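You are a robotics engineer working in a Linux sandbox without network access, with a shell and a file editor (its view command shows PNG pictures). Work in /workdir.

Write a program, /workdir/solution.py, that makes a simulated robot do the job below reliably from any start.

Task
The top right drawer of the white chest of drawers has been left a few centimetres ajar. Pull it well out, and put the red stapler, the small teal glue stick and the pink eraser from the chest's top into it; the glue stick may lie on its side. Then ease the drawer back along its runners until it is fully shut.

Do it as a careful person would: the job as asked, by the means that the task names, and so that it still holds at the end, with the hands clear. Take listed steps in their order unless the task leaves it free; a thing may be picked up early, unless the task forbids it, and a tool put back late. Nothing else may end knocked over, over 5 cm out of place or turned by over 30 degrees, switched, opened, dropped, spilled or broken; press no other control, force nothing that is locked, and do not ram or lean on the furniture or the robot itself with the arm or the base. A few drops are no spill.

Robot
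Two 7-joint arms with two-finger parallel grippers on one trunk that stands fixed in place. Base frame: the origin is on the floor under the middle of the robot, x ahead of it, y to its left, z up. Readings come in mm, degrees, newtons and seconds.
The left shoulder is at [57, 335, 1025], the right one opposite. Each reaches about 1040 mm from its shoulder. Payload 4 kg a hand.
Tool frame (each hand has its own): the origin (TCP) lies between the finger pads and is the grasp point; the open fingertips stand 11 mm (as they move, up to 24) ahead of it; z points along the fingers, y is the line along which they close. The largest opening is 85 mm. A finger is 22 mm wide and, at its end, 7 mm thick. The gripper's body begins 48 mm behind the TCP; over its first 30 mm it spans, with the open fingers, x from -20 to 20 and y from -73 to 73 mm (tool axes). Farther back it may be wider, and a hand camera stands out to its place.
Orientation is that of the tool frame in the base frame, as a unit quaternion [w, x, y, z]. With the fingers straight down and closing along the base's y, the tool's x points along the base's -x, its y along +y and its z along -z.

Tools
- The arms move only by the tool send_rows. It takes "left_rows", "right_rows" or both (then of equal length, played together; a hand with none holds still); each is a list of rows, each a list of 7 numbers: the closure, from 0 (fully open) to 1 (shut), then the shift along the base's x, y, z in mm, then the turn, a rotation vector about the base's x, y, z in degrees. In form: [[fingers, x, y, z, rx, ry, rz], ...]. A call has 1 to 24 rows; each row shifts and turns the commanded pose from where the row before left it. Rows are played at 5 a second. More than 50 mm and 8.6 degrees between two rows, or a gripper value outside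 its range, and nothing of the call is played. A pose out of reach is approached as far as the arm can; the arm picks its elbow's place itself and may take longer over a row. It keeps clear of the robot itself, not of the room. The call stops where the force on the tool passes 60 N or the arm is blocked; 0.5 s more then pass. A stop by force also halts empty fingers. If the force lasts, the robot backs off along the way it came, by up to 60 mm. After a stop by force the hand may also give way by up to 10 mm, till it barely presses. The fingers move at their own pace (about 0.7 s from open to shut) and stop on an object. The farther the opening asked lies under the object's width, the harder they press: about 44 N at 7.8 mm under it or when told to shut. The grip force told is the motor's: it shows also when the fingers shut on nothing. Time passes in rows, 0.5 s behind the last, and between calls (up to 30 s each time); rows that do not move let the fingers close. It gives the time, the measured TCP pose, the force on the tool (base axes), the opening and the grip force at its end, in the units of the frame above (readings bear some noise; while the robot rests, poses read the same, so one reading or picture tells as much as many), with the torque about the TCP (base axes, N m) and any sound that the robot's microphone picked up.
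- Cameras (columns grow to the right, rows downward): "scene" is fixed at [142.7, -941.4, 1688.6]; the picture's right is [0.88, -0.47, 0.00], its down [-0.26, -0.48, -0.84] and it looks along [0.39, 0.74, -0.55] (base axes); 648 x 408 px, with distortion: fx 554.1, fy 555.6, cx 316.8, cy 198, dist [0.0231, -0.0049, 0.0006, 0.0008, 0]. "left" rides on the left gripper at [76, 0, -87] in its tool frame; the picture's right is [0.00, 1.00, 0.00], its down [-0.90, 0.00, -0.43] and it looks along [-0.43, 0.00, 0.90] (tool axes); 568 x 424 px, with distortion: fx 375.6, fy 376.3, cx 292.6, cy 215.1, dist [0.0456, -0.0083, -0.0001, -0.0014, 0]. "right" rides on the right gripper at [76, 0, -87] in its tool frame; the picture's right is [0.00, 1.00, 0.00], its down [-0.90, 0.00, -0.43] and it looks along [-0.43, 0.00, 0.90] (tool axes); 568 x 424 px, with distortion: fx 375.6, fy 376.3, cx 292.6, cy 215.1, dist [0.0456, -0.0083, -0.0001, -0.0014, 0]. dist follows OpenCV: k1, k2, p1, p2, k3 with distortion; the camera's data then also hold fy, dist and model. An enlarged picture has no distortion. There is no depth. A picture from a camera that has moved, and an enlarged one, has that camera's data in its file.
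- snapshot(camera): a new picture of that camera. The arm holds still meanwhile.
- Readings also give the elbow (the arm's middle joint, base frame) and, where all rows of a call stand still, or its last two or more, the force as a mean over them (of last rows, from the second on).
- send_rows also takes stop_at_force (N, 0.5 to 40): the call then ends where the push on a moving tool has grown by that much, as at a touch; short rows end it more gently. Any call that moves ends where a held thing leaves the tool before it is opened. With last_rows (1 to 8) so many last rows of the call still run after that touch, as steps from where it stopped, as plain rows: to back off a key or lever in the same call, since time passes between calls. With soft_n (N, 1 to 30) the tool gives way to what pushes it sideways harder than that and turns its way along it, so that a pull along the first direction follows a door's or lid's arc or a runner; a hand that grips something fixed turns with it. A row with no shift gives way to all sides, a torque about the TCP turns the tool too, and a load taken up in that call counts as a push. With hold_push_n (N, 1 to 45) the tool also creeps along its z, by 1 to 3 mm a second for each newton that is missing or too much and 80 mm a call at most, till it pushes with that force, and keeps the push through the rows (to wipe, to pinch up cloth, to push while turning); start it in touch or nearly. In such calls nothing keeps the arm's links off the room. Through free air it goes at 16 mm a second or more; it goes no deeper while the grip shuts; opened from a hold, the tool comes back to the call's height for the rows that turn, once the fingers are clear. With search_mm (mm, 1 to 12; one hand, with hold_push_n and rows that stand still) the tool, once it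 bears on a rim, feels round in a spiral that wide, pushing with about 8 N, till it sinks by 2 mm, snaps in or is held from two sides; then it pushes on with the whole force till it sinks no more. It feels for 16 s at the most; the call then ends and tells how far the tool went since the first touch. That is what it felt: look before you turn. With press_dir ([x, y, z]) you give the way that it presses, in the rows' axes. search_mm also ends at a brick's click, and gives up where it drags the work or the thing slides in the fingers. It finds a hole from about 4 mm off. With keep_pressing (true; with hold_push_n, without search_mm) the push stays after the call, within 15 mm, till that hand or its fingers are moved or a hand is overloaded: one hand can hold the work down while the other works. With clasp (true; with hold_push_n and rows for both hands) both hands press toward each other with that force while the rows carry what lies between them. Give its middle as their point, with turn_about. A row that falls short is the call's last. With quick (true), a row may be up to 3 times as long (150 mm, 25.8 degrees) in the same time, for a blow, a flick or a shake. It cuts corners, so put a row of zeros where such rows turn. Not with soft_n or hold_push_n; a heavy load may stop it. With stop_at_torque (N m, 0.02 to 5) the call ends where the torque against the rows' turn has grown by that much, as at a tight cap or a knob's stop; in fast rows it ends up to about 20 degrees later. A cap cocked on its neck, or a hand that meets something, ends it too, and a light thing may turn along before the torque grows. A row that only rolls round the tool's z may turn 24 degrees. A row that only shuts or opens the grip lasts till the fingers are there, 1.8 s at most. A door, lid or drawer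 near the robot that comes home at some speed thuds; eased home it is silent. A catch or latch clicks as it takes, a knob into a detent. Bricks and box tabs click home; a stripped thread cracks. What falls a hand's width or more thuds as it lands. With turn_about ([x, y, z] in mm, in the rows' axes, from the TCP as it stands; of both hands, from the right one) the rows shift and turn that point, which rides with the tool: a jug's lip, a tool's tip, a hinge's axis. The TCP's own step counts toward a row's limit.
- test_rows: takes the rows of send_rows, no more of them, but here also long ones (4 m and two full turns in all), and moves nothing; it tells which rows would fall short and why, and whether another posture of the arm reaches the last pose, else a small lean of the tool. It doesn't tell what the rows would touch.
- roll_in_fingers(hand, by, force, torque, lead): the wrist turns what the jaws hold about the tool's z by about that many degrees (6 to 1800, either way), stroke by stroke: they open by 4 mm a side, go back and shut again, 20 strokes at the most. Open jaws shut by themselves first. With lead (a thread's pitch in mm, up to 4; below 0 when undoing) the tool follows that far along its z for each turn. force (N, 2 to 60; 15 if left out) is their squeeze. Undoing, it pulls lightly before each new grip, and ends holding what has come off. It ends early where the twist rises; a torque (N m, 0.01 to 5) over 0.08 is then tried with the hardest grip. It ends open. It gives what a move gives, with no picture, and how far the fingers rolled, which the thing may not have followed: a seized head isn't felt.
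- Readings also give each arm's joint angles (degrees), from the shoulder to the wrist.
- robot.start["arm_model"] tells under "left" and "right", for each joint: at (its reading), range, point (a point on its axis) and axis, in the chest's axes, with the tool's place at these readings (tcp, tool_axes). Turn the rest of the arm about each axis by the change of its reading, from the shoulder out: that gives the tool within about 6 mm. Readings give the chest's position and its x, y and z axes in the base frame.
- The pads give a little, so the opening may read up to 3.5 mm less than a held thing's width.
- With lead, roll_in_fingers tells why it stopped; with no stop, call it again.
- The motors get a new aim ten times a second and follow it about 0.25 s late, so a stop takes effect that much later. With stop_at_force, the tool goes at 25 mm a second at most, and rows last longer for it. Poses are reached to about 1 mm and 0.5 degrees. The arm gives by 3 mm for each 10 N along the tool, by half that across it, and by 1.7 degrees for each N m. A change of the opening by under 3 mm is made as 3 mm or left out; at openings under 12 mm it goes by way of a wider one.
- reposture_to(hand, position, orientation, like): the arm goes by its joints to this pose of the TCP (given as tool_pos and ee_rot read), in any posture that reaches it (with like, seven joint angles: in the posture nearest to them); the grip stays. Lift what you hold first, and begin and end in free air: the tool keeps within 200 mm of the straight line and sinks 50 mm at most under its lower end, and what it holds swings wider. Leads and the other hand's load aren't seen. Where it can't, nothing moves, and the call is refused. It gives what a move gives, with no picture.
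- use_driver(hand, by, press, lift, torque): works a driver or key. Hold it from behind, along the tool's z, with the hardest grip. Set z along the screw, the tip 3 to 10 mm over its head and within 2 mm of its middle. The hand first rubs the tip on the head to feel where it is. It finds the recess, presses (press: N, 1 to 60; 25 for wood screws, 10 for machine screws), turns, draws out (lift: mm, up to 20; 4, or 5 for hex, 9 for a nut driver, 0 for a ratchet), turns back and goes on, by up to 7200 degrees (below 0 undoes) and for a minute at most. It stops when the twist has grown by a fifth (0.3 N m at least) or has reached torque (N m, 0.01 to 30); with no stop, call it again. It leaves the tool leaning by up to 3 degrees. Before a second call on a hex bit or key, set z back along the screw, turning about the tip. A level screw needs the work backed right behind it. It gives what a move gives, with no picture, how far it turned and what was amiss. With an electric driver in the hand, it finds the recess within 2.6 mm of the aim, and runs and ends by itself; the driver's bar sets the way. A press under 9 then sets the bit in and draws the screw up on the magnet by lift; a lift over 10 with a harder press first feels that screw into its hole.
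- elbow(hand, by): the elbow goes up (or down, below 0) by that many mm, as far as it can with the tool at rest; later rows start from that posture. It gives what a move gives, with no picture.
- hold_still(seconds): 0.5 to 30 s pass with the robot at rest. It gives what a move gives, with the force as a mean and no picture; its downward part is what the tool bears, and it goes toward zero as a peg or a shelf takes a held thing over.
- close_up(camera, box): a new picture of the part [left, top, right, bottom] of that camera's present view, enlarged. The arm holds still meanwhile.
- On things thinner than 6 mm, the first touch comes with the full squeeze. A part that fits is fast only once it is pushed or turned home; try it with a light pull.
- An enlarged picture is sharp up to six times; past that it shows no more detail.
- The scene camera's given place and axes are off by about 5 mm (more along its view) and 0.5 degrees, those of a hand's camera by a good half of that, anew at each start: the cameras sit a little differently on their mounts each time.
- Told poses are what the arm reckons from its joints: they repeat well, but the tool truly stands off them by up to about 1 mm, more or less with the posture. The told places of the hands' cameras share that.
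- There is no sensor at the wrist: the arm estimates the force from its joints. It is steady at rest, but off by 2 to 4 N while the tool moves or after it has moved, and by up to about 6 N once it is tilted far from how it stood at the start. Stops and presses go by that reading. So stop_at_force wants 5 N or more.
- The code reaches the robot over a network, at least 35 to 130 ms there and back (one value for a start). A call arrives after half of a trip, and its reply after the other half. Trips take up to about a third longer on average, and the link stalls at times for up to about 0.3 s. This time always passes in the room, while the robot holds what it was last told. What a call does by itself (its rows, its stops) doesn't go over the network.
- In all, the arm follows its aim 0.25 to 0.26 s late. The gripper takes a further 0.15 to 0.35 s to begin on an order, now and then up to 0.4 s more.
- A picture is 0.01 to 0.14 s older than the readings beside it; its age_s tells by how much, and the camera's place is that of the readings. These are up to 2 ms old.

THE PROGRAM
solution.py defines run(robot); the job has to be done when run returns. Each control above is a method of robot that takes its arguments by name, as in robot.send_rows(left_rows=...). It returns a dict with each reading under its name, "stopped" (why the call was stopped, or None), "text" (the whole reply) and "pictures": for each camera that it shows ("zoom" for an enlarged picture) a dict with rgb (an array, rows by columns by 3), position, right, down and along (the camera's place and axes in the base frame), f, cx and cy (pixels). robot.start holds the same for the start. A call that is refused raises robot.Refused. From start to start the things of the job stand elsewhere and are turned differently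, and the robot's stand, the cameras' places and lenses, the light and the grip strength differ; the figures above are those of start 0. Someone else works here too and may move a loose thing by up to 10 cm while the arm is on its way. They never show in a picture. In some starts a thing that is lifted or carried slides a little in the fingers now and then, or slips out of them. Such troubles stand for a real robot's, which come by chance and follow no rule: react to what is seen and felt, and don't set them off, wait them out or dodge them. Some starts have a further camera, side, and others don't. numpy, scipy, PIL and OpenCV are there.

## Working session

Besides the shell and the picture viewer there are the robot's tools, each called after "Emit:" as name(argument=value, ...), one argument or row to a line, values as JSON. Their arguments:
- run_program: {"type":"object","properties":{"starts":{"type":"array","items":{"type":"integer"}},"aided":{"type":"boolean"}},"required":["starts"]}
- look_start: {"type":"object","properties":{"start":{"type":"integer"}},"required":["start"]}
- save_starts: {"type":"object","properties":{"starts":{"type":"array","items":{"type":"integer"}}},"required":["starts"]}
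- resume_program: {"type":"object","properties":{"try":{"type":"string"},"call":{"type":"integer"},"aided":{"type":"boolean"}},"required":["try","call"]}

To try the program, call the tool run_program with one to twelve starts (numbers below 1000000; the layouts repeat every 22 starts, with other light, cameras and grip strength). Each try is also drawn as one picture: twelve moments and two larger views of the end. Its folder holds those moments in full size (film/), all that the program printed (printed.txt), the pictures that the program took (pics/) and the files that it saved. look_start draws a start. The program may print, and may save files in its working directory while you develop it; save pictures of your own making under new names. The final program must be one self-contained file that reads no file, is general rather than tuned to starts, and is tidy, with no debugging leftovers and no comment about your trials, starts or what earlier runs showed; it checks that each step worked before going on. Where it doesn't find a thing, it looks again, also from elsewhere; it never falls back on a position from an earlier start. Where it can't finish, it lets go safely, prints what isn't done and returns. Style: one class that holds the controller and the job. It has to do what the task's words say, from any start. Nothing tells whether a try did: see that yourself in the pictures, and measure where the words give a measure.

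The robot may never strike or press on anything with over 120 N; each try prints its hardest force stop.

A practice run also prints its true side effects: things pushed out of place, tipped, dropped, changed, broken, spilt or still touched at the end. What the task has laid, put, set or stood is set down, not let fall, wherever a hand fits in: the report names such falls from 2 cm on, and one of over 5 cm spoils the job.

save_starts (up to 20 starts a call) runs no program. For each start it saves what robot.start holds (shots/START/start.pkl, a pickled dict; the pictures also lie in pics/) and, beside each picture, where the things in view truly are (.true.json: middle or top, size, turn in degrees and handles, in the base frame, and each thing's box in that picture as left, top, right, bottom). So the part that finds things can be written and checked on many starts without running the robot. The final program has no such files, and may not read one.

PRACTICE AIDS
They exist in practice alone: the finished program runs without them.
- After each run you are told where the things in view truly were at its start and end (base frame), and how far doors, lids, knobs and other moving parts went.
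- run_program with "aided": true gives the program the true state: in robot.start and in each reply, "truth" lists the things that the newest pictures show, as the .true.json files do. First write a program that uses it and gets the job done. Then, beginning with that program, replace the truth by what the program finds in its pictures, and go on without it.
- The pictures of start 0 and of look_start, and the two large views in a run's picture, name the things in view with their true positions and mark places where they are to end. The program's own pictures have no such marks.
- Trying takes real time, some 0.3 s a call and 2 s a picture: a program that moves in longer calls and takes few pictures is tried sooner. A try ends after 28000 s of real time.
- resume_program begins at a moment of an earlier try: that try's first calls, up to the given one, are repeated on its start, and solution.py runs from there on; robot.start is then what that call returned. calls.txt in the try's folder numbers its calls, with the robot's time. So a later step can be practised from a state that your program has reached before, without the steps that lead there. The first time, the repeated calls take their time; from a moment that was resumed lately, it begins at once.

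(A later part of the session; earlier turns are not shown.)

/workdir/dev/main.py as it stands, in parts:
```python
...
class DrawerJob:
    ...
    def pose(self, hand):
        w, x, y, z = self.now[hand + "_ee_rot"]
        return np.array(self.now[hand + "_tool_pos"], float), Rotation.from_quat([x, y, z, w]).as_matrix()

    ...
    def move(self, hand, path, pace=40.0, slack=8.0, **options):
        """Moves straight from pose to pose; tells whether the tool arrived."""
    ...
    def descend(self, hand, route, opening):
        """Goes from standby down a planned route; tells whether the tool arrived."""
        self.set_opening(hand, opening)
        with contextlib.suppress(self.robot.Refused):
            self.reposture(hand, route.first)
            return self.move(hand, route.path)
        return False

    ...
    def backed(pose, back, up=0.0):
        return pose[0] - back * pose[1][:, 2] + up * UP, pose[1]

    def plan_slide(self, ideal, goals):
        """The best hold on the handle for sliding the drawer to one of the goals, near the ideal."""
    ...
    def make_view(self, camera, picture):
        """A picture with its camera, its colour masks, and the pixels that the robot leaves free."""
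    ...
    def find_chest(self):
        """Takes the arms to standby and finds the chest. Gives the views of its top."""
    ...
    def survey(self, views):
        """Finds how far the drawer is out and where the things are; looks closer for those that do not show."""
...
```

Emit:
run_program(
  starts=[200002,211314,222626,233938,245250,256562,267874,279186,290498,301810,313122],
  aided=false,
)

```text
start 200002: the program ran to its end; ended at 320 s after 159 calls; force stops 0; side effects: none; picture: runs/028_start200002/film.png
truly, at the start (base frame, mm): top right craft chest drawer middle [772.0, 73.0, 768.0], slid to 60.0 (shut 0.0, open 343.0); glue stick middle [722.0, 214.0, 948.0], turned 158.0 degrees; stapler middle [884.0, 92.0, 916.0], turned 146.0 degrees; eraser middle [678.0, 169.0, 906.0], turned -155.0 degrees; hole punch lever middle [669.0, 307.0, 958.0], turned to -0.0 degrees (shut 0.0, open 16.0)
truly, at the end (base frame, mm): top right craft chest drawer middle [814.0, 116.0, 768.0], slid to 0.0 (shut 0.0, open 343.0); glue stick middle [773.0, 239.0, 779.0], turned 157.0 degrees; stapler middle [885.0, 125.0, 746.0], turned 150.0 degrees; eraser middle [731.0, 144.0, 736.0], turned -180.0 degrees
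truly, parts that move: top right craft chest drawer slides from 0 (shut) to 343 (open) mm: 60 at the start, -0 to 304.2 on the way, 0 at the end; hole punch lever turns from 0 (shut) to 16 (open) degrees: -0 at the start, -0 to -0 on the way, -0 at the end; stapler arm turns from 0 (shut) to 9 (open) degrees: -0 at the start, -0 to -0 on the way, -0 at the end; second right craft chest drawer slides from 0 (shut) to 343 (open) mm: 0 at the start, 0 to 0 on the way, 0 at the end; top left craft chest drawer slides from 0 (shut) to 343 (open) mm: 0 at the start, 0 to 0 on the way, 0 at the end
The stapler is in the drawer.
The glue stick is in the drawer.
The eraser is in the drawer.
The drawer is shut.

start 211314: the program ran to its end; ended at 317 s after 164 calls; force stops 0; side effects: none; picture: runs/028_start211314/film.png
truly, at the start (base frame, mm): top right craft chest drawer middle [807.0, 109.0, 768.0], slid to 60.0 (shut 0.0, open 343.0); glue stick middle [438.0, 463.0, 948.0], turned -22.0 degrees; top right craft chest drawer inside top [848.0, 150.0, 730.0], turned -45.0 degrees; stapler middle [766.0, 166.0, 916.0], turned 143.0 degrees; eraser middle [664.0, 340.0, 906.0], turned 120.0 degrees; hole punch lever middle [478.0, 568.0, 958.0], turned to -0.0 degrees (shut 0.0, open 16.0); stapler arm middle [765.0, 167.0, 941.0], turned to -0.0 degrees (shut 0.0, open 9.0); hole punch middle [485.0, 576.0, 919.0], turned -40.0 degrees
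truly, at the end (base frame, mm): top right craft chest drawer middle [849.0, 151.0, 768.0], slid to -0.0 (shut 0.0, open 343.0); glue stick middle [737.0, 209.0, 779.0], turned -51.0 degrees; stapler middle [833.0, 246.0, 746.0], turned 150.0 degrees; eraser middle [914.0, 99.0, 736.0], turned 135.0 degrees; hole punch lever middle [478.0, 568.0, 958.0], turned to -0.0 degrees (shut 0.0, open 16.0)
truly, parts that move: top right craft chest drawer slides from 0 (shut) to 343 (open) mm: 60 at the start, -0 to 301.1 on the way, -0 at the end; hole punch lever turns from 0 (shut) to 16 (open) degrees: -0 at the start, -0 to -0 on the way, -0 at the end; stapler arm turns from 0 (shut) to 9 (open) degrees: -0 at the start, -0 to -0 on the way, -0 at the end; second right craft chest drawer slides from 0 (shut) to 343 (open) mm: 0 at the start, 0 to 0 on the way, 0 at the end; top left craft chest drawer slides from 0 (shut) to 343 (open) mm: 0 at the start, 0 to 0 on the way, 0 at the end; second left craft chest drawer slides from 0 (shut) to 343 (open) mm: 0 at the start, 0 to 0 on the way, 0 at the end
The stapler is in the drawer.
The glue stick is in the drawer.
The eraser is in the drawer.
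The drawer is shut.

start 222626: the program ran to its end; ended at 381 s after 187 calls; force stops 0; side effects: none; picture: runs/028_start222626/film.png
truly, at the start (base frame, mm): top right craft chest drawer middle [772.0, 73.0, 768.0], slid to 60.0 (shut 0.0, open 343.0); glue stick middle [906.0, 82.0, 948.0], turned 125.0 degrees; stapler middle [914.0, -57.0, 916.0], turned 100.0 degrees; eraser middle [732.0, 241.0, 906.0], turned 78.0 degrees; hole punch lever middle [632.0, 344.0, 958.0], turned to -0.0 degrees (shut 0.0, open 16.0); hole punch middle [638.0, 352.0, 919.0], turned -40.0 degrees
truly, at the end (base frame, mm): top right craft chest drawer middle [814.0, 116.0, 768.0], slid to 0.0 (shut 0.0, open 343.0)
truly, parts that move: top right craft chest drawer slides from 0 (shut) to 343 (open) mm: 60 at the start, 0 to 304.5 on the way, 0 at the end; hole punch lever turns from 0 (shut) to 16 (open) degrees: -0 at the start, -0 to -0 on the way, -0 at the end; stapler arm turns from 0 (shut) to 9 (open) degrees: -0 at the start, -0 to -0 on the way, -0 at the end; second right craft chest drawer slides from 0 (shut) to 343 (open) mm: 0 at the start, 0 to 0 on the way, 0 at the end; top left craft chest drawer slides from 0 (shut) to 343 (open) mm: 0 at the start, 0 to 0 on the way, 0 at the end; third right craft chest drawer slides from 0 (shut) to 343 (open) mm: 0 at the start, 0 to 0 on the way, 0 at the end
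The stapler has slipped out of the fingers.
The stapler is in the drawer.
The glue stick is in the drawer.
The eraser is in the drawer.
The drawer is shut.

start 233938: the program ran to its end; ended at 418 s after 211 calls; force stops 0; side effects: none; picture: runs/028_start233938/film.png
truly, at the start (base frame, mm): top right craft chest drawer middle [842.0, 73.0, 768.0], slid to 60.0 (shut 0.0, open 343.0); glue stick middle [670.0, 574.0, 948.0], turned -60.0 degrees; top right craft chest drawer inside top [884.0, 115.0, 730.0], turned -45.0 degrees; stapler middle [815.0, 122.0, 916.0], turned 26.0 degrees; eraser middle [513.0, 426.0, 906.0], turned 132.0 degrees
truly, at the end (base frame, mm): 
truly, parts that move: top right craft chest drawer slides from 0 (shut) to 343 (open) mm: 60 at the start, 60 to 304.9 on the way, 304.6 at the end; hole punch lever turns from 0 (shut) to 16 (open) degrees: -0 at the start, -0 to -0 on the way, -0 at the end; stapler arm turns from 0 (shut) to 9 (open) degrees: -0 at the start, -0 to -0 on the way, -0 at the end; second right craft chest drawer slides from 0 (shut) to 343 (open) mm: 0 at the start, 0 to 0 on the way, 0 at the end; top left craft chest drawer slides from 0 (shut) to 343 (open) mm: 0 at the start, 0 to 0 on the way, 0 at the end; second left craft chest drawer slides from 0 (shut) to 343 (open) mm: 0 at the start, 0 to 0 on the way, 0 at the end
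The eraser has slipped out of the fingers.
The stapler is in the drawer.
The glue stick is in the drawer.
The eraser is in the drawer.
The drawer is shut.

start 245250: the program ran to its end; ended at 317 s after 161 calls; force stops 0; side effects: none; picture: runs/028_start245250/film.png
truly, at the start (base frame, mm): top right craft chest drawer middle [842.0, 73.0, 768.0], slid to 60.0 (shut 0.0, open 343.0); glue stick middle [880.0, 68.0, 948.0], turned -32.0 degrees; top right craft chest drawer inside top [884.0, 115.0, 730.0], turned -45.0 degrees; stapler middle [996.0, -26.0, 916.0], turned -23.0 degrees; eraser middle [622.0, 202.0, 906.0], turned -113.0 degrees
truly, at the end (base frame, mm): top right craft chest drawer middle [885.0, 116.0, 768.0], slid to -0.0 (shut 0.0, open 343.0); glue stick middle [955.0, 128.0, 779.0], turned -47.0 degrees; stapler middle [883.0, 49.0, 746.0], turned -60.0 degrees; eraser middle [905.0, 249.0, 736.0], turned -166.0 degrees
truly, parts that move: top right craft chest drawer slides from 0 (shut) to 343 (open) mm: 60 at the start, -0 to 305.4 on the way, -0 at the end; stapler arm turns from 0 (shut) to 9 (open) degrees: -0 at the start, -0 to -0 on the way, -0 at the end; second right craft chest drawer slides from 0 (shut) to 343 (open) mm: 0 at the start, 0 to 0 on the way, 0 at the end; hole punch lever turns from 0 (shut) to 16 (open) degrees: -0 at the start, -0 to -0 on the way, -0 at the end; top left craft chest drawer slides from 0 (shut) to 343 (open) mm: 0 at the start, 0 to 0 on the way, 0 at the end; second left craft chest drawer slides from 0 (shut) to 343 (open) mm: 0 at the start, 0 to 0 on the way, 0 at the end; third right craft chest drawer slides from 0 (shut) to 343 (open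) mm: 0 at the start, 0 to 0 on the way, 0 at the end
The stapler is in the drawer.
The glue stick is in the drawer.
The eraser is in the drawer.
The drawer is shut.

start 256562: the program ran to its end; ended at 367 s after 188 calls; force stops 0; side effects: none; picture: runs/028_start256562/film.png
truly, at the start (base frame, mm): top right craft chest drawer middle [772.0, 144.0, 768.0], slid to 60.0 (shut 0.0, open 343.0); glue stick middle [662.0, 422.0, 948.0], turned 118.0 degrees; stapler middle [678.0, 182.0, 916.0], turned 62.0 degrees; eraser middle [476.0, 428.0, 906.0], turned -59.0 degrees; hole punch lever middle [489.0, 557.0, 958.0], turned to -0.0 degrees (shut 0.0, open 16.0); stapler arm middle [679.0, 183.0, 941.0], turned to -0.0 degrees (shut 0.0, open 9.0); hole punch middle [495.0, 565.0, 919.0], turned -40.0 degrees
truly, at the end (base frame, mm): top right craft chest drawer middle [814.0, 187.0, 768.0], slid to -0.0 (shut 0.0, open 343.0); glue stick middle [885.0, 199.0, 779.0], turned 103.0 degrees; stapler middle [800.0, 284.0, 746.0], turned 15.0 degrees; eraser middle [789.0, 160.0, 736.0], turned -90.0 degrees; hole punch lever middle [489.0, 557.0, 958.0], turned to -0.0 degrees (shut 0.0, open 16.0)
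truly, parts that move: top right craft chest drawer slides from 0 (shut) to 343 (open) mm: 60 at the start, -0 to 306.8 on the way, -0 at the end; hole punch lever turns from 0 (shut) to 16 (open) degrees: -0 at the start, -0 to -0 on the way, -0 at the end; stapler arm turns from 0 (shut) to 9 (open) degrees: -0 at the start, -0 to -0 on the way, -0 at the end; second right craft chest drawer slides from 0 (shut) to 343 (open) mm: 0 at the start, 0 to 0 on the way, 0 at the end; top left craft chest drawer slides from 0 (shut) to 343 (open) mm: 0 at the start, 0 to 0 on the way, 0 at the end; second left craft chest drawer slides from 0 (shut) to 343 (open) mm: 0 at the start, 0 to 0 on the way, 0 at the end
The stapler was not gripped; looking again.
The stapler is in the drawer.
The glue stick is in the drawer.
The eraser is in the drawer.
The drawer is shut.

start 267874: the program ran to its end; ended at 337 s after 161 calls; force stops 0; side effects: none; picture: runs/028_start267874/film.png
truly, at the start (base frame, mm): top right craft chest drawer middle [772.0, 73.0, 768.0], slid to 60.0 (shut 0.0, open 343.0); glue stick middle [818.0, 161.0, 948.0], turned -50.0 degrees; top right craft chest drawer inside top [813.0, 115.0, 730.0], turned -45.0 degrees; stapler middle [899.0, 58.0, 916.0], turned -37.0 degrees; eraser middle [668.0, 144.0, 906.0], turned 22.0 degrees; hole punch lever middle [611.0, 469.0, 958.0], turned to -0.0 degrees (shut 0.0, open 16.0); glue bottle middle [827.0, 234.0, 987.0], turned -37.0 degrees; hole punch middle [618.0, 477.0, 919.0], turned -40.0 degrees
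truly, at the end (base frame, mm): top right craft chest drawer middle [814.0, 116.0, 768.0], slid to 0.0 (shut 0.0, open 343.0); glue stick middle [738.0, 207.0, 779.0], turned -6.0 degrees; stapler middle [928.0, 91.0, 746.0], turned -31.0 degrees; eraser middle [790.0, 87.0, 736.0], turned 0.0 degrees; hole punch lever middle [611.0, 469.0, 958.0], turned to -0.0 degrees (shut 0.0, open 16.0)
truly, parts that move: top right craft chest drawer slides from 0 (shut) to 343 (open) mm: 60 at the start, -0 to 305.8 on the way, 0 at the end; hole punch lever turns from 0 (shut) to 16 (open) degrees: -0 at the start, -0 to -0 on the way, -0 at the end; stapler arm turns from 0 (shut) to 9 (open) degrees: -0 at the start, -0 to -0 on the way, -0 at the end; second right craft chest drawer slides from 0 (shut) to 343 (open) mm: 0 at the start, 0 to 0 on the way, 0 at the end; top left craft chest drawer slides from 0 (shut) to 343 (open) mm: 0 at the start, 0 to 0 on the way, 0 at the end
The stapler is in the drawer.
The glue stick is in the drawer.
The eraser is in the drawer.
The drawer is shut.

start 279186: the program ran to its end; ended at 306 s after 160 calls; force stops 0; side effects: none; picture: runs/028_start279186/film.png
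truly, at the start (base frame, mm): top right craft chest drawer middle [807.0, 38.0, 768.0], slid to 60.0 (shut 0.0, open 343.0); glue stick middle [780.0, 116.0, 948.0], turned 119.0 degrees; top right craft chest drawer inside top [848.0, 80.0, 730.0], turned -45.0 degrees; stapler middle [703.0, 33.0, 916.0], turned 145.0 degrees; eraser middle [545.0, 219.0, 906.0], turned 142.0 degrees; hole punch lever middle [528.0, 447.0, 958.0], turned to -0.0 degrees (shut 0.0, open 16.0); stapler arm middle [702.0, 34.0, 941.0], turned to -0.0 degrees (shut 0.0, open 9.0); hole punch middle [535.0, 455.0, 919.0], turned -40.0 degrees
truly, at the end (base frame, mm): top right craft chest drawer middle [849.0, 80.0, 768.0], slid to 0.0 (shut 0.0, open 343.0); glue stick middle [884.0, 57.0, 779.0], turned 103.0 degrees; stapler middle [835.0, 175.0, 746.0], turned 150.0 degrees; eraser middle [794.0, 82.0, 736.0], turned 90.0 degrees; hole punch lever middle [528.0, 447.0, 958.0], turned to -0.0 degrees (shut 0.0, open 16.0)
truly, parts that move: top right craft chest drawer slides from 0 (shut) to 343 (open) mm: 60 at the start, -0 to 301.2 on the way, 0 at the end; hole punch lever turns from 0 (shut) to 16 (open) degrees: -0 at the start, -0 to -0 on the way, -0 at the end; stapler arm turns from 0 (shut) to 9 (open) degrees: -0 at the start, -0 to -0 on the way, -0 at the end; second right craft chest drawer slides from 0 (shut) to 343 (open) mm: 0 at the start, 0 to 0 on the way, 0 at the end; top left craft chest drawer slides from 0 (shut) to 343 (open) mm: 0 at the start, 0 to 0 on the way, 0 at the end; second left craft chest drawer slides from 0 (shut) to 343 (open) mm: 0 at the start, 0 to 0 on the way, 0 at the end
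The stapler is in the drawer.
The glue stick is in the drawer.
The eraser is in the drawer.
The drawer is shut.

start 290498: the program ran to its end; ended at 361 s after 183 calls; force stops 0; side effects: none; picture: runs/028_start290498/film.png
truly, at the start (base frame, mm): top right craft chest drawer middle [807.0, 109.0, 768.0], slid to 60.0 (shut 0.0, open 343.0); glue stick middle [711.0, 182.0, 948.0], turned -52.0 degrees; stapler middle [888.0, -38.0, 916.0], turned -90.0 degrees; eraser middle [759.0, 71.0, 906.0], turned 57.0 degrees
truly, at the end (base frame, mm): top right craft chest drawer middle [849.0, 151.0, 768.0], slid to 0.0 (shut 0.0, open 343.0); glue stick middle [806.0, 277.0, 779.0], turned -52.0 degrees; stapler middle [971.0, 148.0, 746.0], turned -16.0 degrees; eraser middle [795.0, 150.0, 736.0], turned 30.0 degrees; hole punch lever middle [635.0, 412.0, 958.0], turned to -0.0 degrees (shut 0.0, open 16.0)
truly, parts that move: top right craft chest drawer slides from 0 (shut) to 343 (open) mm: 60 at the start, 0 to 302.8 on the way, 0 at the end; hole punch lever turns from 0 (shut) to 16 (open) degrees: -0 at the start, -0 to -0 on the way, -0 at the end; stapler arm turns from 0 (shut) to 9 (open) degrees: -0 at the start, -0 to -0 on the way, -0 at the end; second right craft chest drawer slides from 0 (shut) to 343 (open) mm: 0 at the start, 0 to 0 on the way, 0 at the end; top left craft chest drawer slides from 0 (shut) to 343 (open) mm: 0 at the start, 0 to 0 on the way, 0 at the end
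The eraser was not gripped; looking again.
The stapler is in the drawer.
The glue stick is in the drawer.
The eraser is in the drawer.
The drawer is shut.

start 301810: the program ran to its end; ended at 333 s after 164 calls; force stops 0; side effects: none; picture: runs/028_start301810/film.png
truly, at the start (base frame, mm): top right craft chest drawer middle [701.0, 73.0, 768.0], slid to 60.0 (shut 0.0, open 343.0); glue stick middle [301.0, 405.0, 948.0], turned 5.0 degrees; stapler middle [572.0, 356.0, 916.0], turned -85.0 degrees; eraser middle [438.0, 337.0, 906.0], turned -80.0 degrees; stapler arm middle [572.0, 355.0, 941.0], turned to -0.0 degrees (shut 0.0, open 9.0); hole punch lever middle [378.0, 527.0, 958.0], turned to -0.0 degrees (shut 0.0, open 16.0); hole punch middle [384.0, 535.0, 919.0], turned -40.0 degrees
truly, at the end (base frame, mm): top right craft chest drawer middle [743.0, 116.0, 768.0], slid to -0.0 (shut 0.0, open 343.0); glue stick middle [634.0, 175.0, 779.0], turned 4.0 degrees; stapler middle [727.0, 216.0, 746.0], turned -76.0 degrees; eraser middle [779.0, 95.0, 736.0], turned -75.0 degrees; hole punch lever middle [378.0, 527.0, 958.0], turned to -0.0 degrees (shut 0.0, open 16.0)
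truly, parts that move: top right craft chest drawer slides from 0 (shut) to 343 (open) mm: 60 at the start, 0 to 304 on the way, -0 at the end; stapler arm turns from 0 (shut) to 9 (open) degrees: -0 at the start, -0 to -0 on the way, -0 at the end; hole punch lever turns from 0 (shut) to 16 (open) degrees: -0 at the start, -0 to -0 on the way, -0 at the end; second right craft chest drawer slides from 0 (shut) to 343 (open) mm: 0 at the start, 0 to 0 on the way, 0 at the end; top left craft chest drawer slides from 0 (shut) to 343 (open) mm: 0 at the start, 0 to 0 on the way, 0 at the end; second left craft chest drawer slides from 0 (shut) to 343 (open) mm: 0 at the start, 0 to 0 on the way, 0 at the end
The stapler is in the drawer.
The glue stick is in the drawer.
The eraser is in the drawer.
The drawer is shut.

start 313122: the program ran to its end; ended at 343 s after 161 calls; force stops 0; side effects: none; picture: runs/028_start313122/film.png
truly, at the start (base frame, mm): top right craft chest drawer middle [444.0, 597.0, 768.0], slid to 60.0 (shut 0.0, open 343.0); glue stick middle [542.0, 558.0, 948.0], turned 113.0 degrees; stapler middle [535.0, 636.0, 916.0], turned -22.0 degrees; eraser middle [501.0, 733.0, 906.0], turned -90.0 degrees; stapler arm middle [536.0, 635.0, 941.0], turned to -0.0 degrees (shut 0.0, open 9.0); glue bottle middle [370.0, 750.0, 987.0], turned 8.0 degrees; hole punch lever middle [153.0, 690.0, 958.0], turned to -0.0 degrees (shut 0.0, open 16.0)
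truly, at the end (base frame, mm): top right craft chest drawer middle [444.0, 657.0, 768.0], slid to 0.0 (shut 0.0, open 343.0); glue stick middle [525.0, 619.0, 779.0], turned 83.0 degrees; top right craft chest drawer inside top [444.0, 716.0, 730.0], turned 0.0 degrees; stapler middle [537.0, 711.0, 746.0], turned 0.0 degrees
truly, parts that move: top right craft chest drawer slides from 0 (shut) to 343 (open) mm: 60 at the start, -0 to 298.9 on the way, 0 at the end; stapler arm turns from 0 (shut) to 9 (open) degrees: -0 at the start, -0 to -0 on the way, -0 at the end; hole punch lever turns from 0 (shut) to 16 (open) degrees: -0 at the start, -0 to -0 on the way, -0 at the end; second right craft chest drawer slides from 0 (shut) to 343 (open) mm: 0 at the start, 0 to 0 on the way, 0 at the end; top left craft chest drawer slides from 0 (shut) to 343 (open) mm: 0 at the start, 0 to 0 on the way, 0 at the end; third right craft chest drawer slides from 0 (shut) to 343 (open) mm: 0 at the start, 0 to 0 on the way, 0 at the end
The stapler is in the drawer.
The glue stick is in the drawer.
The eraser is in the drawer.
The drawer is shut.
```

View /workdir/runs/028_start233938/film.png

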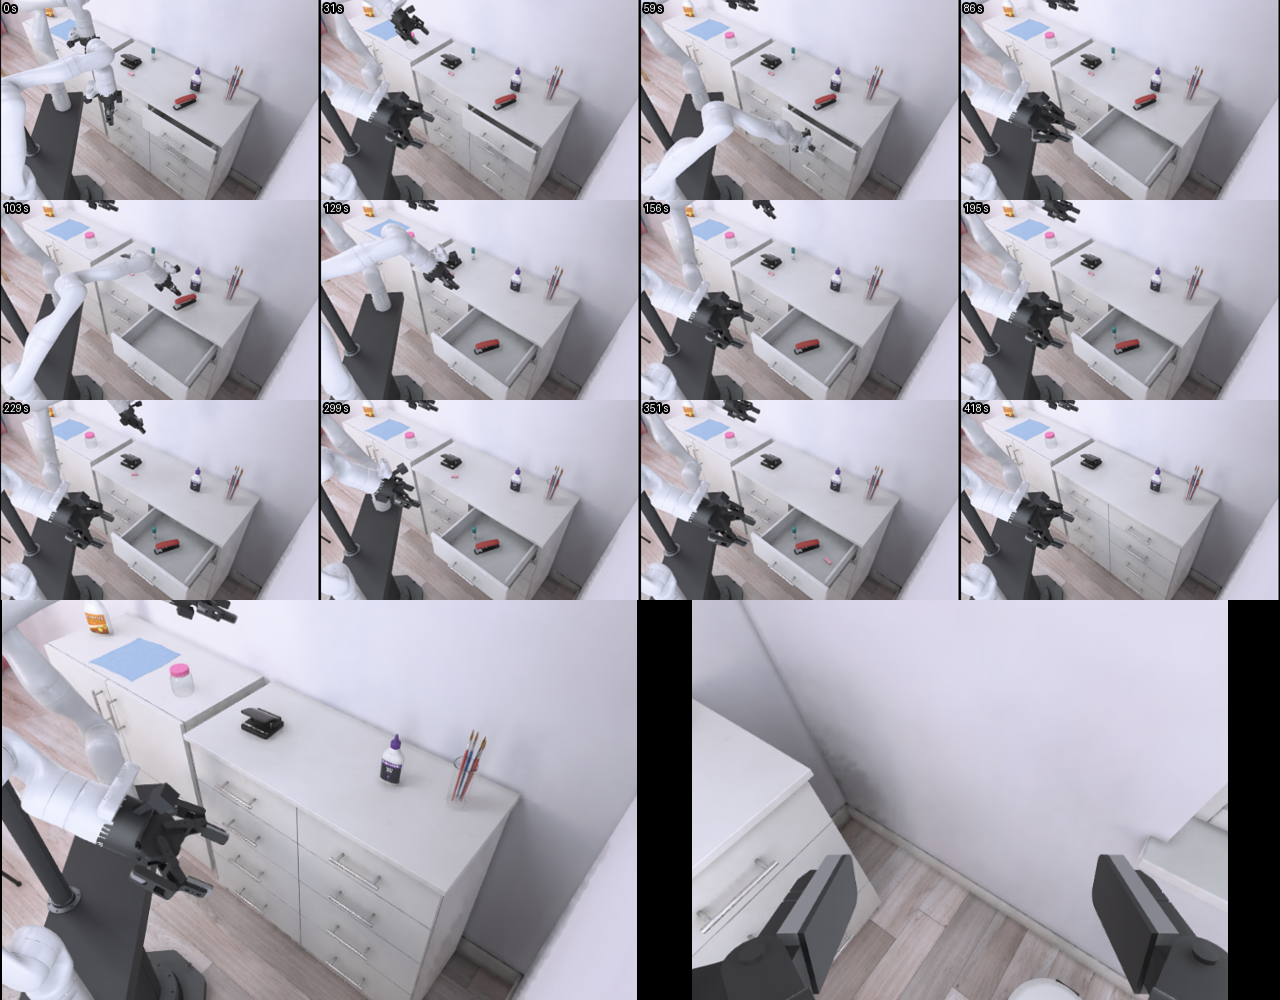

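```bash
cd /workdir/runs/028_start233938 && ls . film && ls pics | tail -20 && tail -45 calls.txt | cut -c1-220
```

```text
.:
calls.txt
film
film.png
pics
printed.txt
solution.py

film:
00_0s.png
01_31s.png
02_59s.png
03_86s.png
04_103s.png
05_129s.png
06_156s.png
07_195s.png
08_229s.png
09_299s.png
10_351s.png
11_418s.png
208_left.json
208_left.png
211_left.json
211_left.png
213_left.json
213_left.png
217_right.json
217_right.png
219_right.json
219_right.png
237_left.json
237_left.png
239_left.json
239_left.png
241_left.json
241_left.png
245_right.json
245_right.png
248_right.json
248_right.png
167 337.8 s send_rows
168 339.0 s send_rows
169 340.6 s send_rows
170 344.3 s send_rows
171 346.6 s reposture_to
172 347.4 s send_rows
173 349.0 s reposture_to
174 349.1 s snapshot
175 351.0 s reposture_to
176 351.1 s snapshot
177 353.1 s reposture_to
178 353.2 s snapshot
179 356.0 s reposture_to
180 357.9 s send_rows
181 360.6 s reposture_to
182 360.6 s snapshot
183 362.6 s reposture_to
184 362.7 s snapshot
185 364.9 s reposture_to
186 369.2 s send_rows
187 372.5 s reposture_to
188 376.0 s send_rows
189 379.4 s send_rows
190 380.7 s send_rows
191 386.1 s send_rows
192 389.2 s send_rows
193 390.5 s send_rows
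194 391.5 s send_rows
195 394.5 s send_rows
196 396.8 s send_rows
197 401.7 s reposture_to
198 402.5 s send_rows
199 404.1 s reposture_to
200 404.2 s snapshot
201 406.1 s reposture_to
202 406.2 s snapshot
203 407.6 s reposture_to
204 407.7 s snapshot
205 410.0 s reposture_to
206 411.6 s send_rows
207 414.2 s reposture_to
208 414.3 s snapshot
209 415.9 s reposture_to
210 416.0 s snapshot
211 418.4 s reposture_to
```

```bash
cd /workdir && cat > solution.py <<'EOF'
def run(robot):
    print("at the moment:", robot.start.get("truth"))
    for camera in ("scene", "left", "right"):
        print(camera, robot.snapshot(camera=camera).get("truth"))
EOF
ls runs | tail -15
```

```text
027_start62625
027_start73937
027_start85249
027_start96561
028_start200002
028_start211314
028_start222626
028_start233938
028_start245250
028_start256562
028_start267874
028_start279186
028_start290498
028_start301810
028_start313122
```

Emit:
resume_program(
  try="028_start233938",
  call=211,
  aided=true,
)

```text
start 233938: the program ran to its end; ended at 419 s after 3 calls; force stops 0; side effects: none; picture: runs/029_start233938/film.png
truly, at the start (base frame, mm): top right craft chest drawer middle [842.0, 73.0, 768.0], slid to 60.0 (shut 0.0, open 343.0); glue stick middle [670.0, 574.0, 948.0], turned -60.0 degrees; top right craft chest drawer inside top [884.0, 115.0, 730.0], turned -45.0 degrees; stapler middle [815.0, 122.0, 916.0], turned 26.0 degrees; eraser middle [513.0, 426.0, 906.0], turned 132.0 degrees
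truly, at the end (base frame, mm): 
truly, parts that move: top right craft chest drawer slides from 0 (shut) to 343 (open) mm: 60 at the start, 60 to 304.9 on the way, 304.6 at the end; hole punch lever turns from 0 (shut) to 16 (open) degrees: -0 at the start, -0 to -0 on the way, -0 at the end; stapler arm turns from 0 (shut) to 9 (open) degrees: -0 at the start, -0 to -0 on the way, -0 at the end; second right craft chest drawer slides from 0 (shut) to 343 (open) mm: 0 at the start, 0 to 0 on the way, 0 at the end; top left craft chest drawer slides from 0 (shut) to 343 (open) mm: 0 at the start, 0 to 0 on the way, 0 at the end; second left craft chest drawer slides from 0 (shut) to 343 (open) mm: 0 at the start, 0 to 0 on the way, 0 at the end
at the moment: []
scene []
left []
right []
```

```bash
cd /workdir && cp dev/v_final2.py solution.py && md5sum solution.py runs/028_start233938/solution.py && cat dev/tail_probe.py dev/tail_aided.py dev/build.sh | head -80
python3 - <<'EOF'
from PIL import Image
import glob
d='/workdir/runs/028_start233938/'
fs=[d+'pics/'+n for n in ('213_left.png','219_right.png','241_left.png','248_right.png')]
ims=[Image.open(f).convert('RGB') for f in fs]
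w,h=ims[0].size
m=Image.new('RGB',(2*w,2*h))
for i,im in enumerate(ims): m.paste(im,((i%2)*w,(i//2)*h))
m.save('/workdir/dev/m233938.png')
EOF
```

```text
6f11db42db848be6df1e295f48472b82  solution.py
6f11db42db848be6df1e295f48472b82  runs/028_start233938/solution.py

def run(robot):
    for c in robot.start['pictures'] or ('scene','left','right'):pass
    for c in ('scene','right'):robot.snapshot(camera=c)
    print(robot.start['text'][:900])

import pickle,time
np.set_printoptions(precision=1,suppress=True,linewidth=170)
class Aided(DrawerJob):
    def __init__(s,robot):
        super().__init__(robot);s.th={t['name']:t for t in robot.start['truth']};s.rec=[];s.tag=''
    def photograph(s,c):
        r=s.robot.snapshot(camera=c);s.th.update({t['name']:t for t in r['truth']})
        s.rec.append(dict(cam=c,tag=s.tag,pic=r['pictures'][c],truth=r['truth'],now={k:v for k,v in s.now.items() if k not in('pictures','truth')},th=dict(s.th)))
        return r
    def find_chest(s):
        s.tag='standby';[s.photograph(h) for h in HANDS]
        d=s.th['top right craft chest drawer'];n=np.array(d['axis']);n/=np.linalg.norm(n);v=-n;u=np.array([v[1],-v[0],0])
        s.origin=np.array(d['handles'][0])+d['now']*v;s.origin[2]=0;s.axes=np.array([u,v,[0,0,1.]]).T;s.yaw=np.degrees(np.arctan2(u[1],u[0]));s.drawn=d['now']
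    def measure_drawer(s,views): s.drawn=s.th['top right craft chest drawer']['now']
    def tt(s,n):
        t=s.th[n];k=0
        if t['tilt']>30 and n!='hole punch':k=1;print('TILTED',t)
        return Record(name=n,rest=RESTS[n][k],position=np.array([*t['centre'][:2],TOP if t['centre'][2]>880 else FLOOR]),yaw=t['yaw'])
    def survey(s):
        s.tag='survey'
        s.n=getattr(s,'n',0)+1
        if s.n==1 or len(s.laid)==3:s.overview()
        else:s.set_opening('left',85);s.look_toward('left',s.to_base((-200,100,900)));s.reposture('left',STANDBY)
        s.tag='near';s.measure_drawer(0)
        for n in WANTED+('hole punch',):
            if n in s.th:s.things[n]=s.tt(n)
        for n,p in(('glue bottle',(-74,279,900)),('brushes',(125,317,900))):s.things[n]=Record(name=n,rest=RESTS[n][0],position=s.to_base(p),yaw=0)
    def confirm(s,g,tol):
        s.tag='confirm%d %s'%(tol,g.thing.name);s.photograph(g.hand);t=s.tt(g.thing.name);d=np.linalg.norm(t.position-g.thing.position);s.things[t.name]=t
        if d>3:print('MOVED',t.name,d,tol)
        if d>tol:return False
        if tol>10:g.thing=t
        return True
    def pick_up(s,p):
        g=p.grasp;print('pick',g.thing.name,p.level,'cost %.1f'%p.cost,g.hand,g.spot,'tilt',g.tilt,'skew',g.skew,'t',s.now['clock']);c=super().pick_up(p);print('  w',s.now[g.hand+'_width'],bool(c));return c
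    def send(s,hand,rows,**o):
        ok=super().send(hand,rows,**o);r=s.now
        extra=[l for l in r['text'].split('\n') if not l.startswith(('left_','right_','chest','clock','truth')) and 'joints allow' not in l and ('heard' in l or 'reach' in l)]
        if (not ok and o.get('stop_at_force')!=7) or extra or 'soft_n' in o:print('   ',hand,s.to_chest(r[hand+'_tool_pos']),'F',np.array(r[hand+'_contact_force'])@s.axes,'w',r[hand+'_width'],o,(r['stopped'] or '')[:60],extra)
        return ok
    def move(s,hand,path,**o):
        if o.get('stop_at_force')==7:
            ok=super().move(hand,path,**o);print('    touch %.1f'%(s.pose(hand)[0][2]-path[0][0][2]-8),ok);return ok
        q=s.follow(hand,s.joints(hand),path,s.hand_spheres(30),[])[0];ok=super().move(hand,path,**o)
        e=np.linalg.norm(s.forward(hand,q)[2][3]-s.forward(hand,s.joints(hand))[2][3]);d=np.linalg.norm(s.pose(hand)[0]-path[-1][0])
        if (ok and e>15) or (d>4 and not s.now['stopped']):print('    elbow err %.0f tcp err %.1f'%(e,d),q.round(),s.joints(hand).round())
        return ok
    def withdraw(s,h):
        s.tag='away';s.photograph(h);super().withdraw(h)
def run(robot):
    J=Aided(robot)
    try:J.run()
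    finally:pickle.dump(J.rec,open('rec.pkl','wb'));print('end',J.now['clock'],J.laid,J.drawn)
#!/bin/bash
cd /workdir/dev; cat src/[0-9]*.py > main.py; cat main.py $1 > ../solution.py; python -m py_compile ../solution.py && wc -l main.py
```

View /workdir/dev/m233938.png

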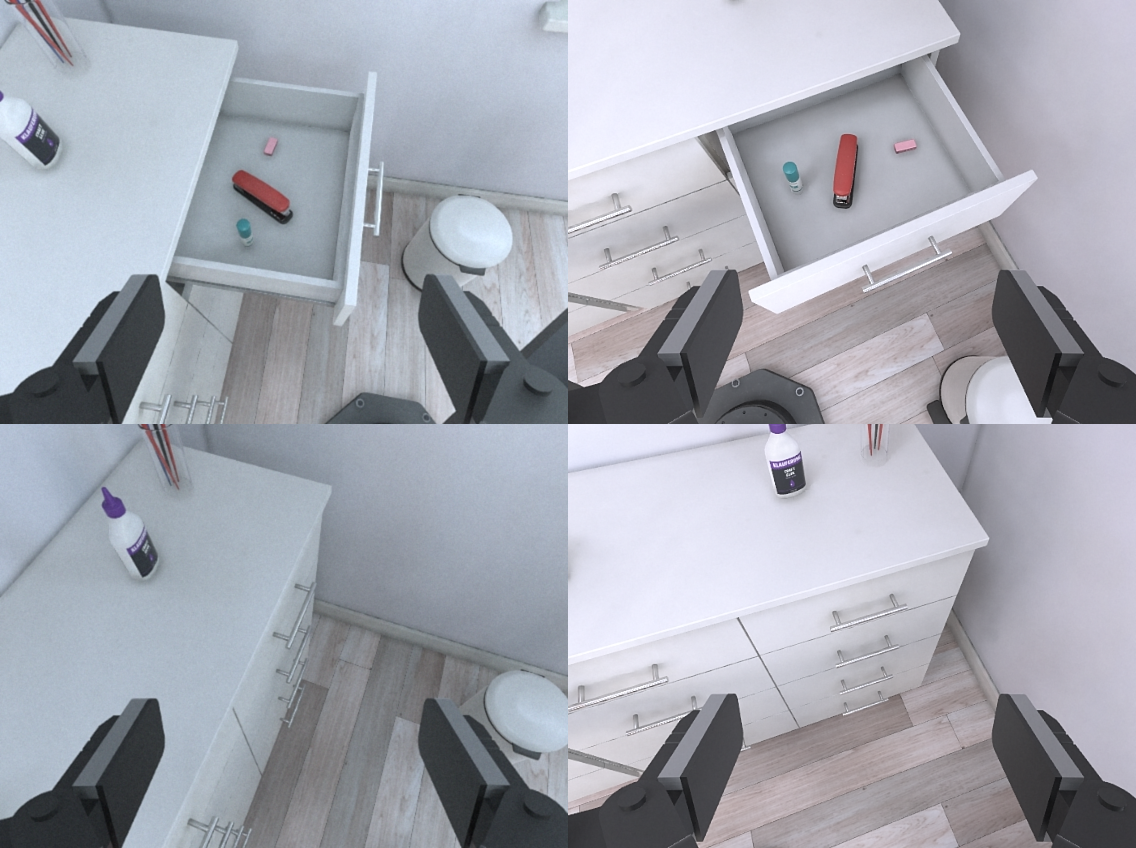

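```bash
cd /workdir/dev && cat > tail_end.py <<'EOF'

class Probe(DrawerJob):
    def photograph(self, camera):
        reply = self.robot.snapshot(camera=camera)
        print(camera, [(t["name"], t.get("now"), t.get("centre")) for t in reply["truth"]])
        return self.make_view(camera, reply["pictures"][camera])

def run(robot):
    job = Probe(robot)
    job.survey(job.find_chest())
    job.drawn = 0.0
    plan = job.plan_slide(60, [60])
    print("descend", job.descend(plan.hold.hand, plan.route, 34))
    job.photograph(plan.hold.hand)
    job.move(plan.hold.hand, [job.backed(job.pose(plan.hold.hand), 120)])
    job.photograph(plan.hold.hand)
EOF
./build.sh tail_end.py
```

```text
1198 main.py
```

Emit:
resume_program(
  try="028_start233938",
  call=211,
  aided=true,
)

```text
start 233938: the program crashed; ended at 736 s after 172 calls; force stops 0; side effects: none; picture: runs/030_start233938/film.png
truly, at the start (base frame, mm): top right craft chest drawer middle [842.0, 73.0, 768.0], slid to 60.0 (shut 0.0, open 343.0); glue stick middle [670.0, 574.0, 948.0], turned -60.0 degrees; top right craft chest drawer inside top [884.0, 115.0, 730.0], turned -45.0 degrees; stapler middle [815.0, 122.0, 916.0], turned 26.0 degrees; eraser middle [513.0, 426.0, 906.0], turned 132.0 degrees
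truly, at the end (base frame, mm): top right craft chest drawer middle [885.0, 116.0, 768.0], slid to 0.0 (shut 0.0, open 343.0); hole punch lever middle [509.0, 537.0, 958.0], turned to -0.0 degrees (shut 0.0, open 16.0)
truly, parts that move: top right craft chest drawer slides from 0 (shut) to 343 (open) mm: 60 at the start, 0 to 60 on the way, 0 at the end; hole punch lever turns from 0 (shut) to 16 (open) degrees: -0 at the start, -0 to -0 on the way, -0 at the end
'hole punch lever', -0.0, [509.0, 537.0, 958.0])]
left [('top right craft chest drawer', 0.0, [885.0, 116.0, 768.0]), ('jar lid', None, [226.0, 792.0, 994.0]), ('craft jar', None, [226.0, 792.0, 949.0])]
left [('top right craft chest drawer', 0.0, [885.0, 116.0, 768.0]), ('jar lid', None, [226.0, 792.0, 994.0]), ('hole punch lever', -0.0, [509.0, 537.0, 958.0]), ('craft jar', None, [226.0, 792.0, 949.0]), ('hole punch', None, [516.0, 545.0, 919.0])]
right [('top right craft chest drawer', 0.0, [885.0, 116.0, 768.0]), ('hole punch lever', -0.0, [509.0, 537.0, 958.0])]
right [('top right craft chest drawer', 0.0, [885.0, 116.0, 768.0]), ('hole punch lever', -0.0, [509.0, 537.0, 958.0])]
left [('top right craft chest drawer', 0.0, [885.0, 116.0, 768.0])]
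left [('top right craft chest drawer', 0.0, [885.0, 116.0, 768.0])]
left [('top right craft chest drawer', 0.0, [885.0, 116.0, 768.0]), ('hole punch lever', -0.0, [509.0, 537.0, 958.0]), ('hole punch', None, [516.0, 545.0, 919.0]), ('jar lid', None, [226.0, 792.0, 994.0])]
left [('top right craft chest drawer', 0.0, [885.0, 116.0, 768.0])]
left [('top right craft chest drawer', 0.0, [885.0, 116.0, 768.0])]
left [('top right craft chest drawer', 0.0, [885.0, 116.0, 768.0]), ('hole punch lever', -0.0, [509.0, 537.0, 958.0])]
right [('top right craft chest drawer', 0.0, [885.0, 116.0, 768.0]), ('hole punch lever', -0.0, [509.0, 537.0, 958.0])]
right [('top right craft chest drawer', 0.0, [885.0, 116.0, 768.0]), ('hole punch lever', -0.0, [509.0, 537.0, 958.0])]
right [('top right craft chest drawer', 0.0, [885.0, 116.0, 768.0]), ('hole punch lever', -0.0, [509.0, 537.0, 958.0])]
right [('top right craft chest drawer', 0.0, [885.0, 116.0, 768.0]), ('hole punch lever', -0.0, [509.0, 537.0, 958.0])]
right [('top right craft chest drawer', 0.0, [885.0, 116.0, 768.0]), ('hole punch lever', -0.0, [509.0, 537.0, 958.0])]
right [('top right craft chest drawer', 0.0, [885.0, 116.0, 768.0]), ('hole punch lever', -0.0, [509.0, 537.0, 958.0])]
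Traceback (most recent call last):
  File "solution.py", line 1208, in run
    job.survey(job.find_chest())
               ~~~~~~~~~~~~~~^^
  File "solution.py", line 848, in find_chest
    raise RuntimeError("the chest is not found")
RuntimeError: the chest is not found
```

```bash
cd /workdir && cp dev/v_final2.py solution.py && md5sum solution.py
```

```text
6f11db42db848be6df1e295f48472b82  solution.py
```

```bash
cd /workdir && head -8 runs/030_start233938/printed.txt | cut -c1-200; echo; head -3 runs/030_start233938/calls.txt; sed -n '212,228p' runs/030_start233938/calls.txt; cat dev/last.py; cd dev && python3 last.py ../runs/028_start222626 ../runs/028_start313122 ../runs/028_start256562 ../runs/028_start290498
```

```text
left [('top right craft chest drawer', 0.0, [885.0, 116.0, 768.0]), ('hole punch lever', -0.0, [509.0, 537.0, 958.0])]
right [('top right craft chest drawer', 0.0, [885.0, 116.0, 768.0]), ('hole punch lever', -0.0, [509.0, 537.0, 958.0])]
left [('top right craft chest drawer', 0.0, [885.0, 116.0, 768.0]), ('hole punch lever', -0.0, [509.0, 537.0, 958.0])]
left [('top right craft chest drawer', 0.0, [885.0, 116.0, 768.0])]
left [('top right craft chest drawer', 0.0, [885.0, 116.0, 768.0])]
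right [('top right craft chest drawer', 0.0, [885.0, 116.0, 768.0]), ('hole punch lever', -0.0, [509.0, 537.0, 958.0])]
right [('top right craft chest drawer', 0.0, [885.0, 116.0, 768.0]), ('hole punch lever', -0.0, [509.0, 537.0, 958.0])]
left [('top right craft chest drawer', 0.0, [885.0, 116.0, 768.0])]

1 8.4 s reposture_to
2 16.5 s reposture_to
3 16.6 s snapshot
212 419.2 s reposture_to
213 419.9 s reposture_to
214 420.0 s snapshot
215 420.1 s snapshot
216 423.3 s send_rows
217 424.3 s reposture_to
218 424.4 s snapshot
219 426.0 s reposture_to
220 426.1 s snapshot
221 427.3 s reposture_to
222 427.4 s snapshot
223 429.3 s reposture_to
224 430.0 s send_rows
225 432.5 s reposture_to
226 432.6 s snapshot
227 433.9 s reposture_to
228 434.0 s snapshot
import sys,glob
from PIL import Image,ImageDraw
ds=sys.argv[1:];o=Image.new('RGB',(426*3,318*((len(ds)+2)//3)))
for i,d in enumerate(ds):
    d=glob.glob('/workdir/runs/'+d)[0];f=sorted(glob.glob(d+'/pics/*_left.png'))[-4]
    im=Image.open(f).convert('RGB').resize((426,318));ImageDraw.Draw(im).text((4,4),d[-9:],fill=(200,0,0));o.paste(im,(426*(i%3),318*(i//3)))
o.save('m1.png')
```

View /workdir/dev/m1.png

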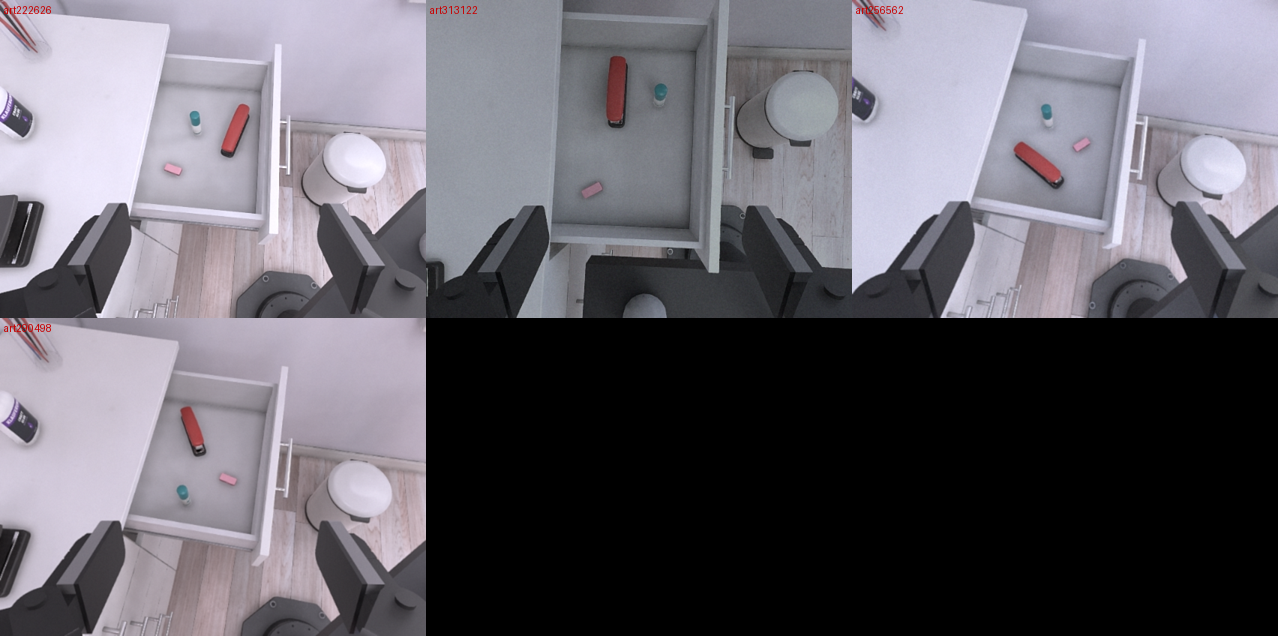

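View /workdir/runs/028_start222626/film.png

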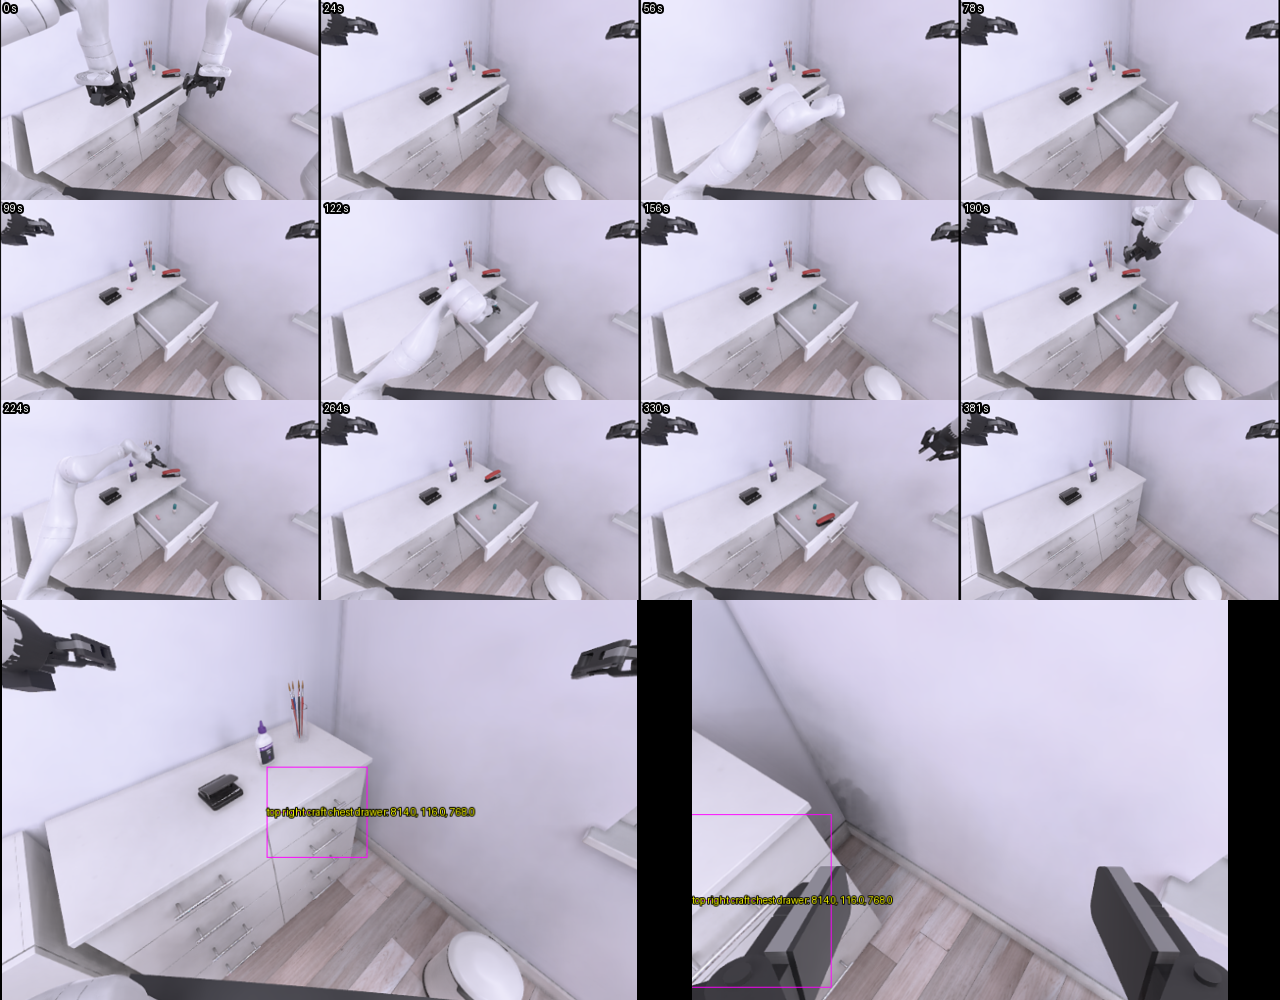

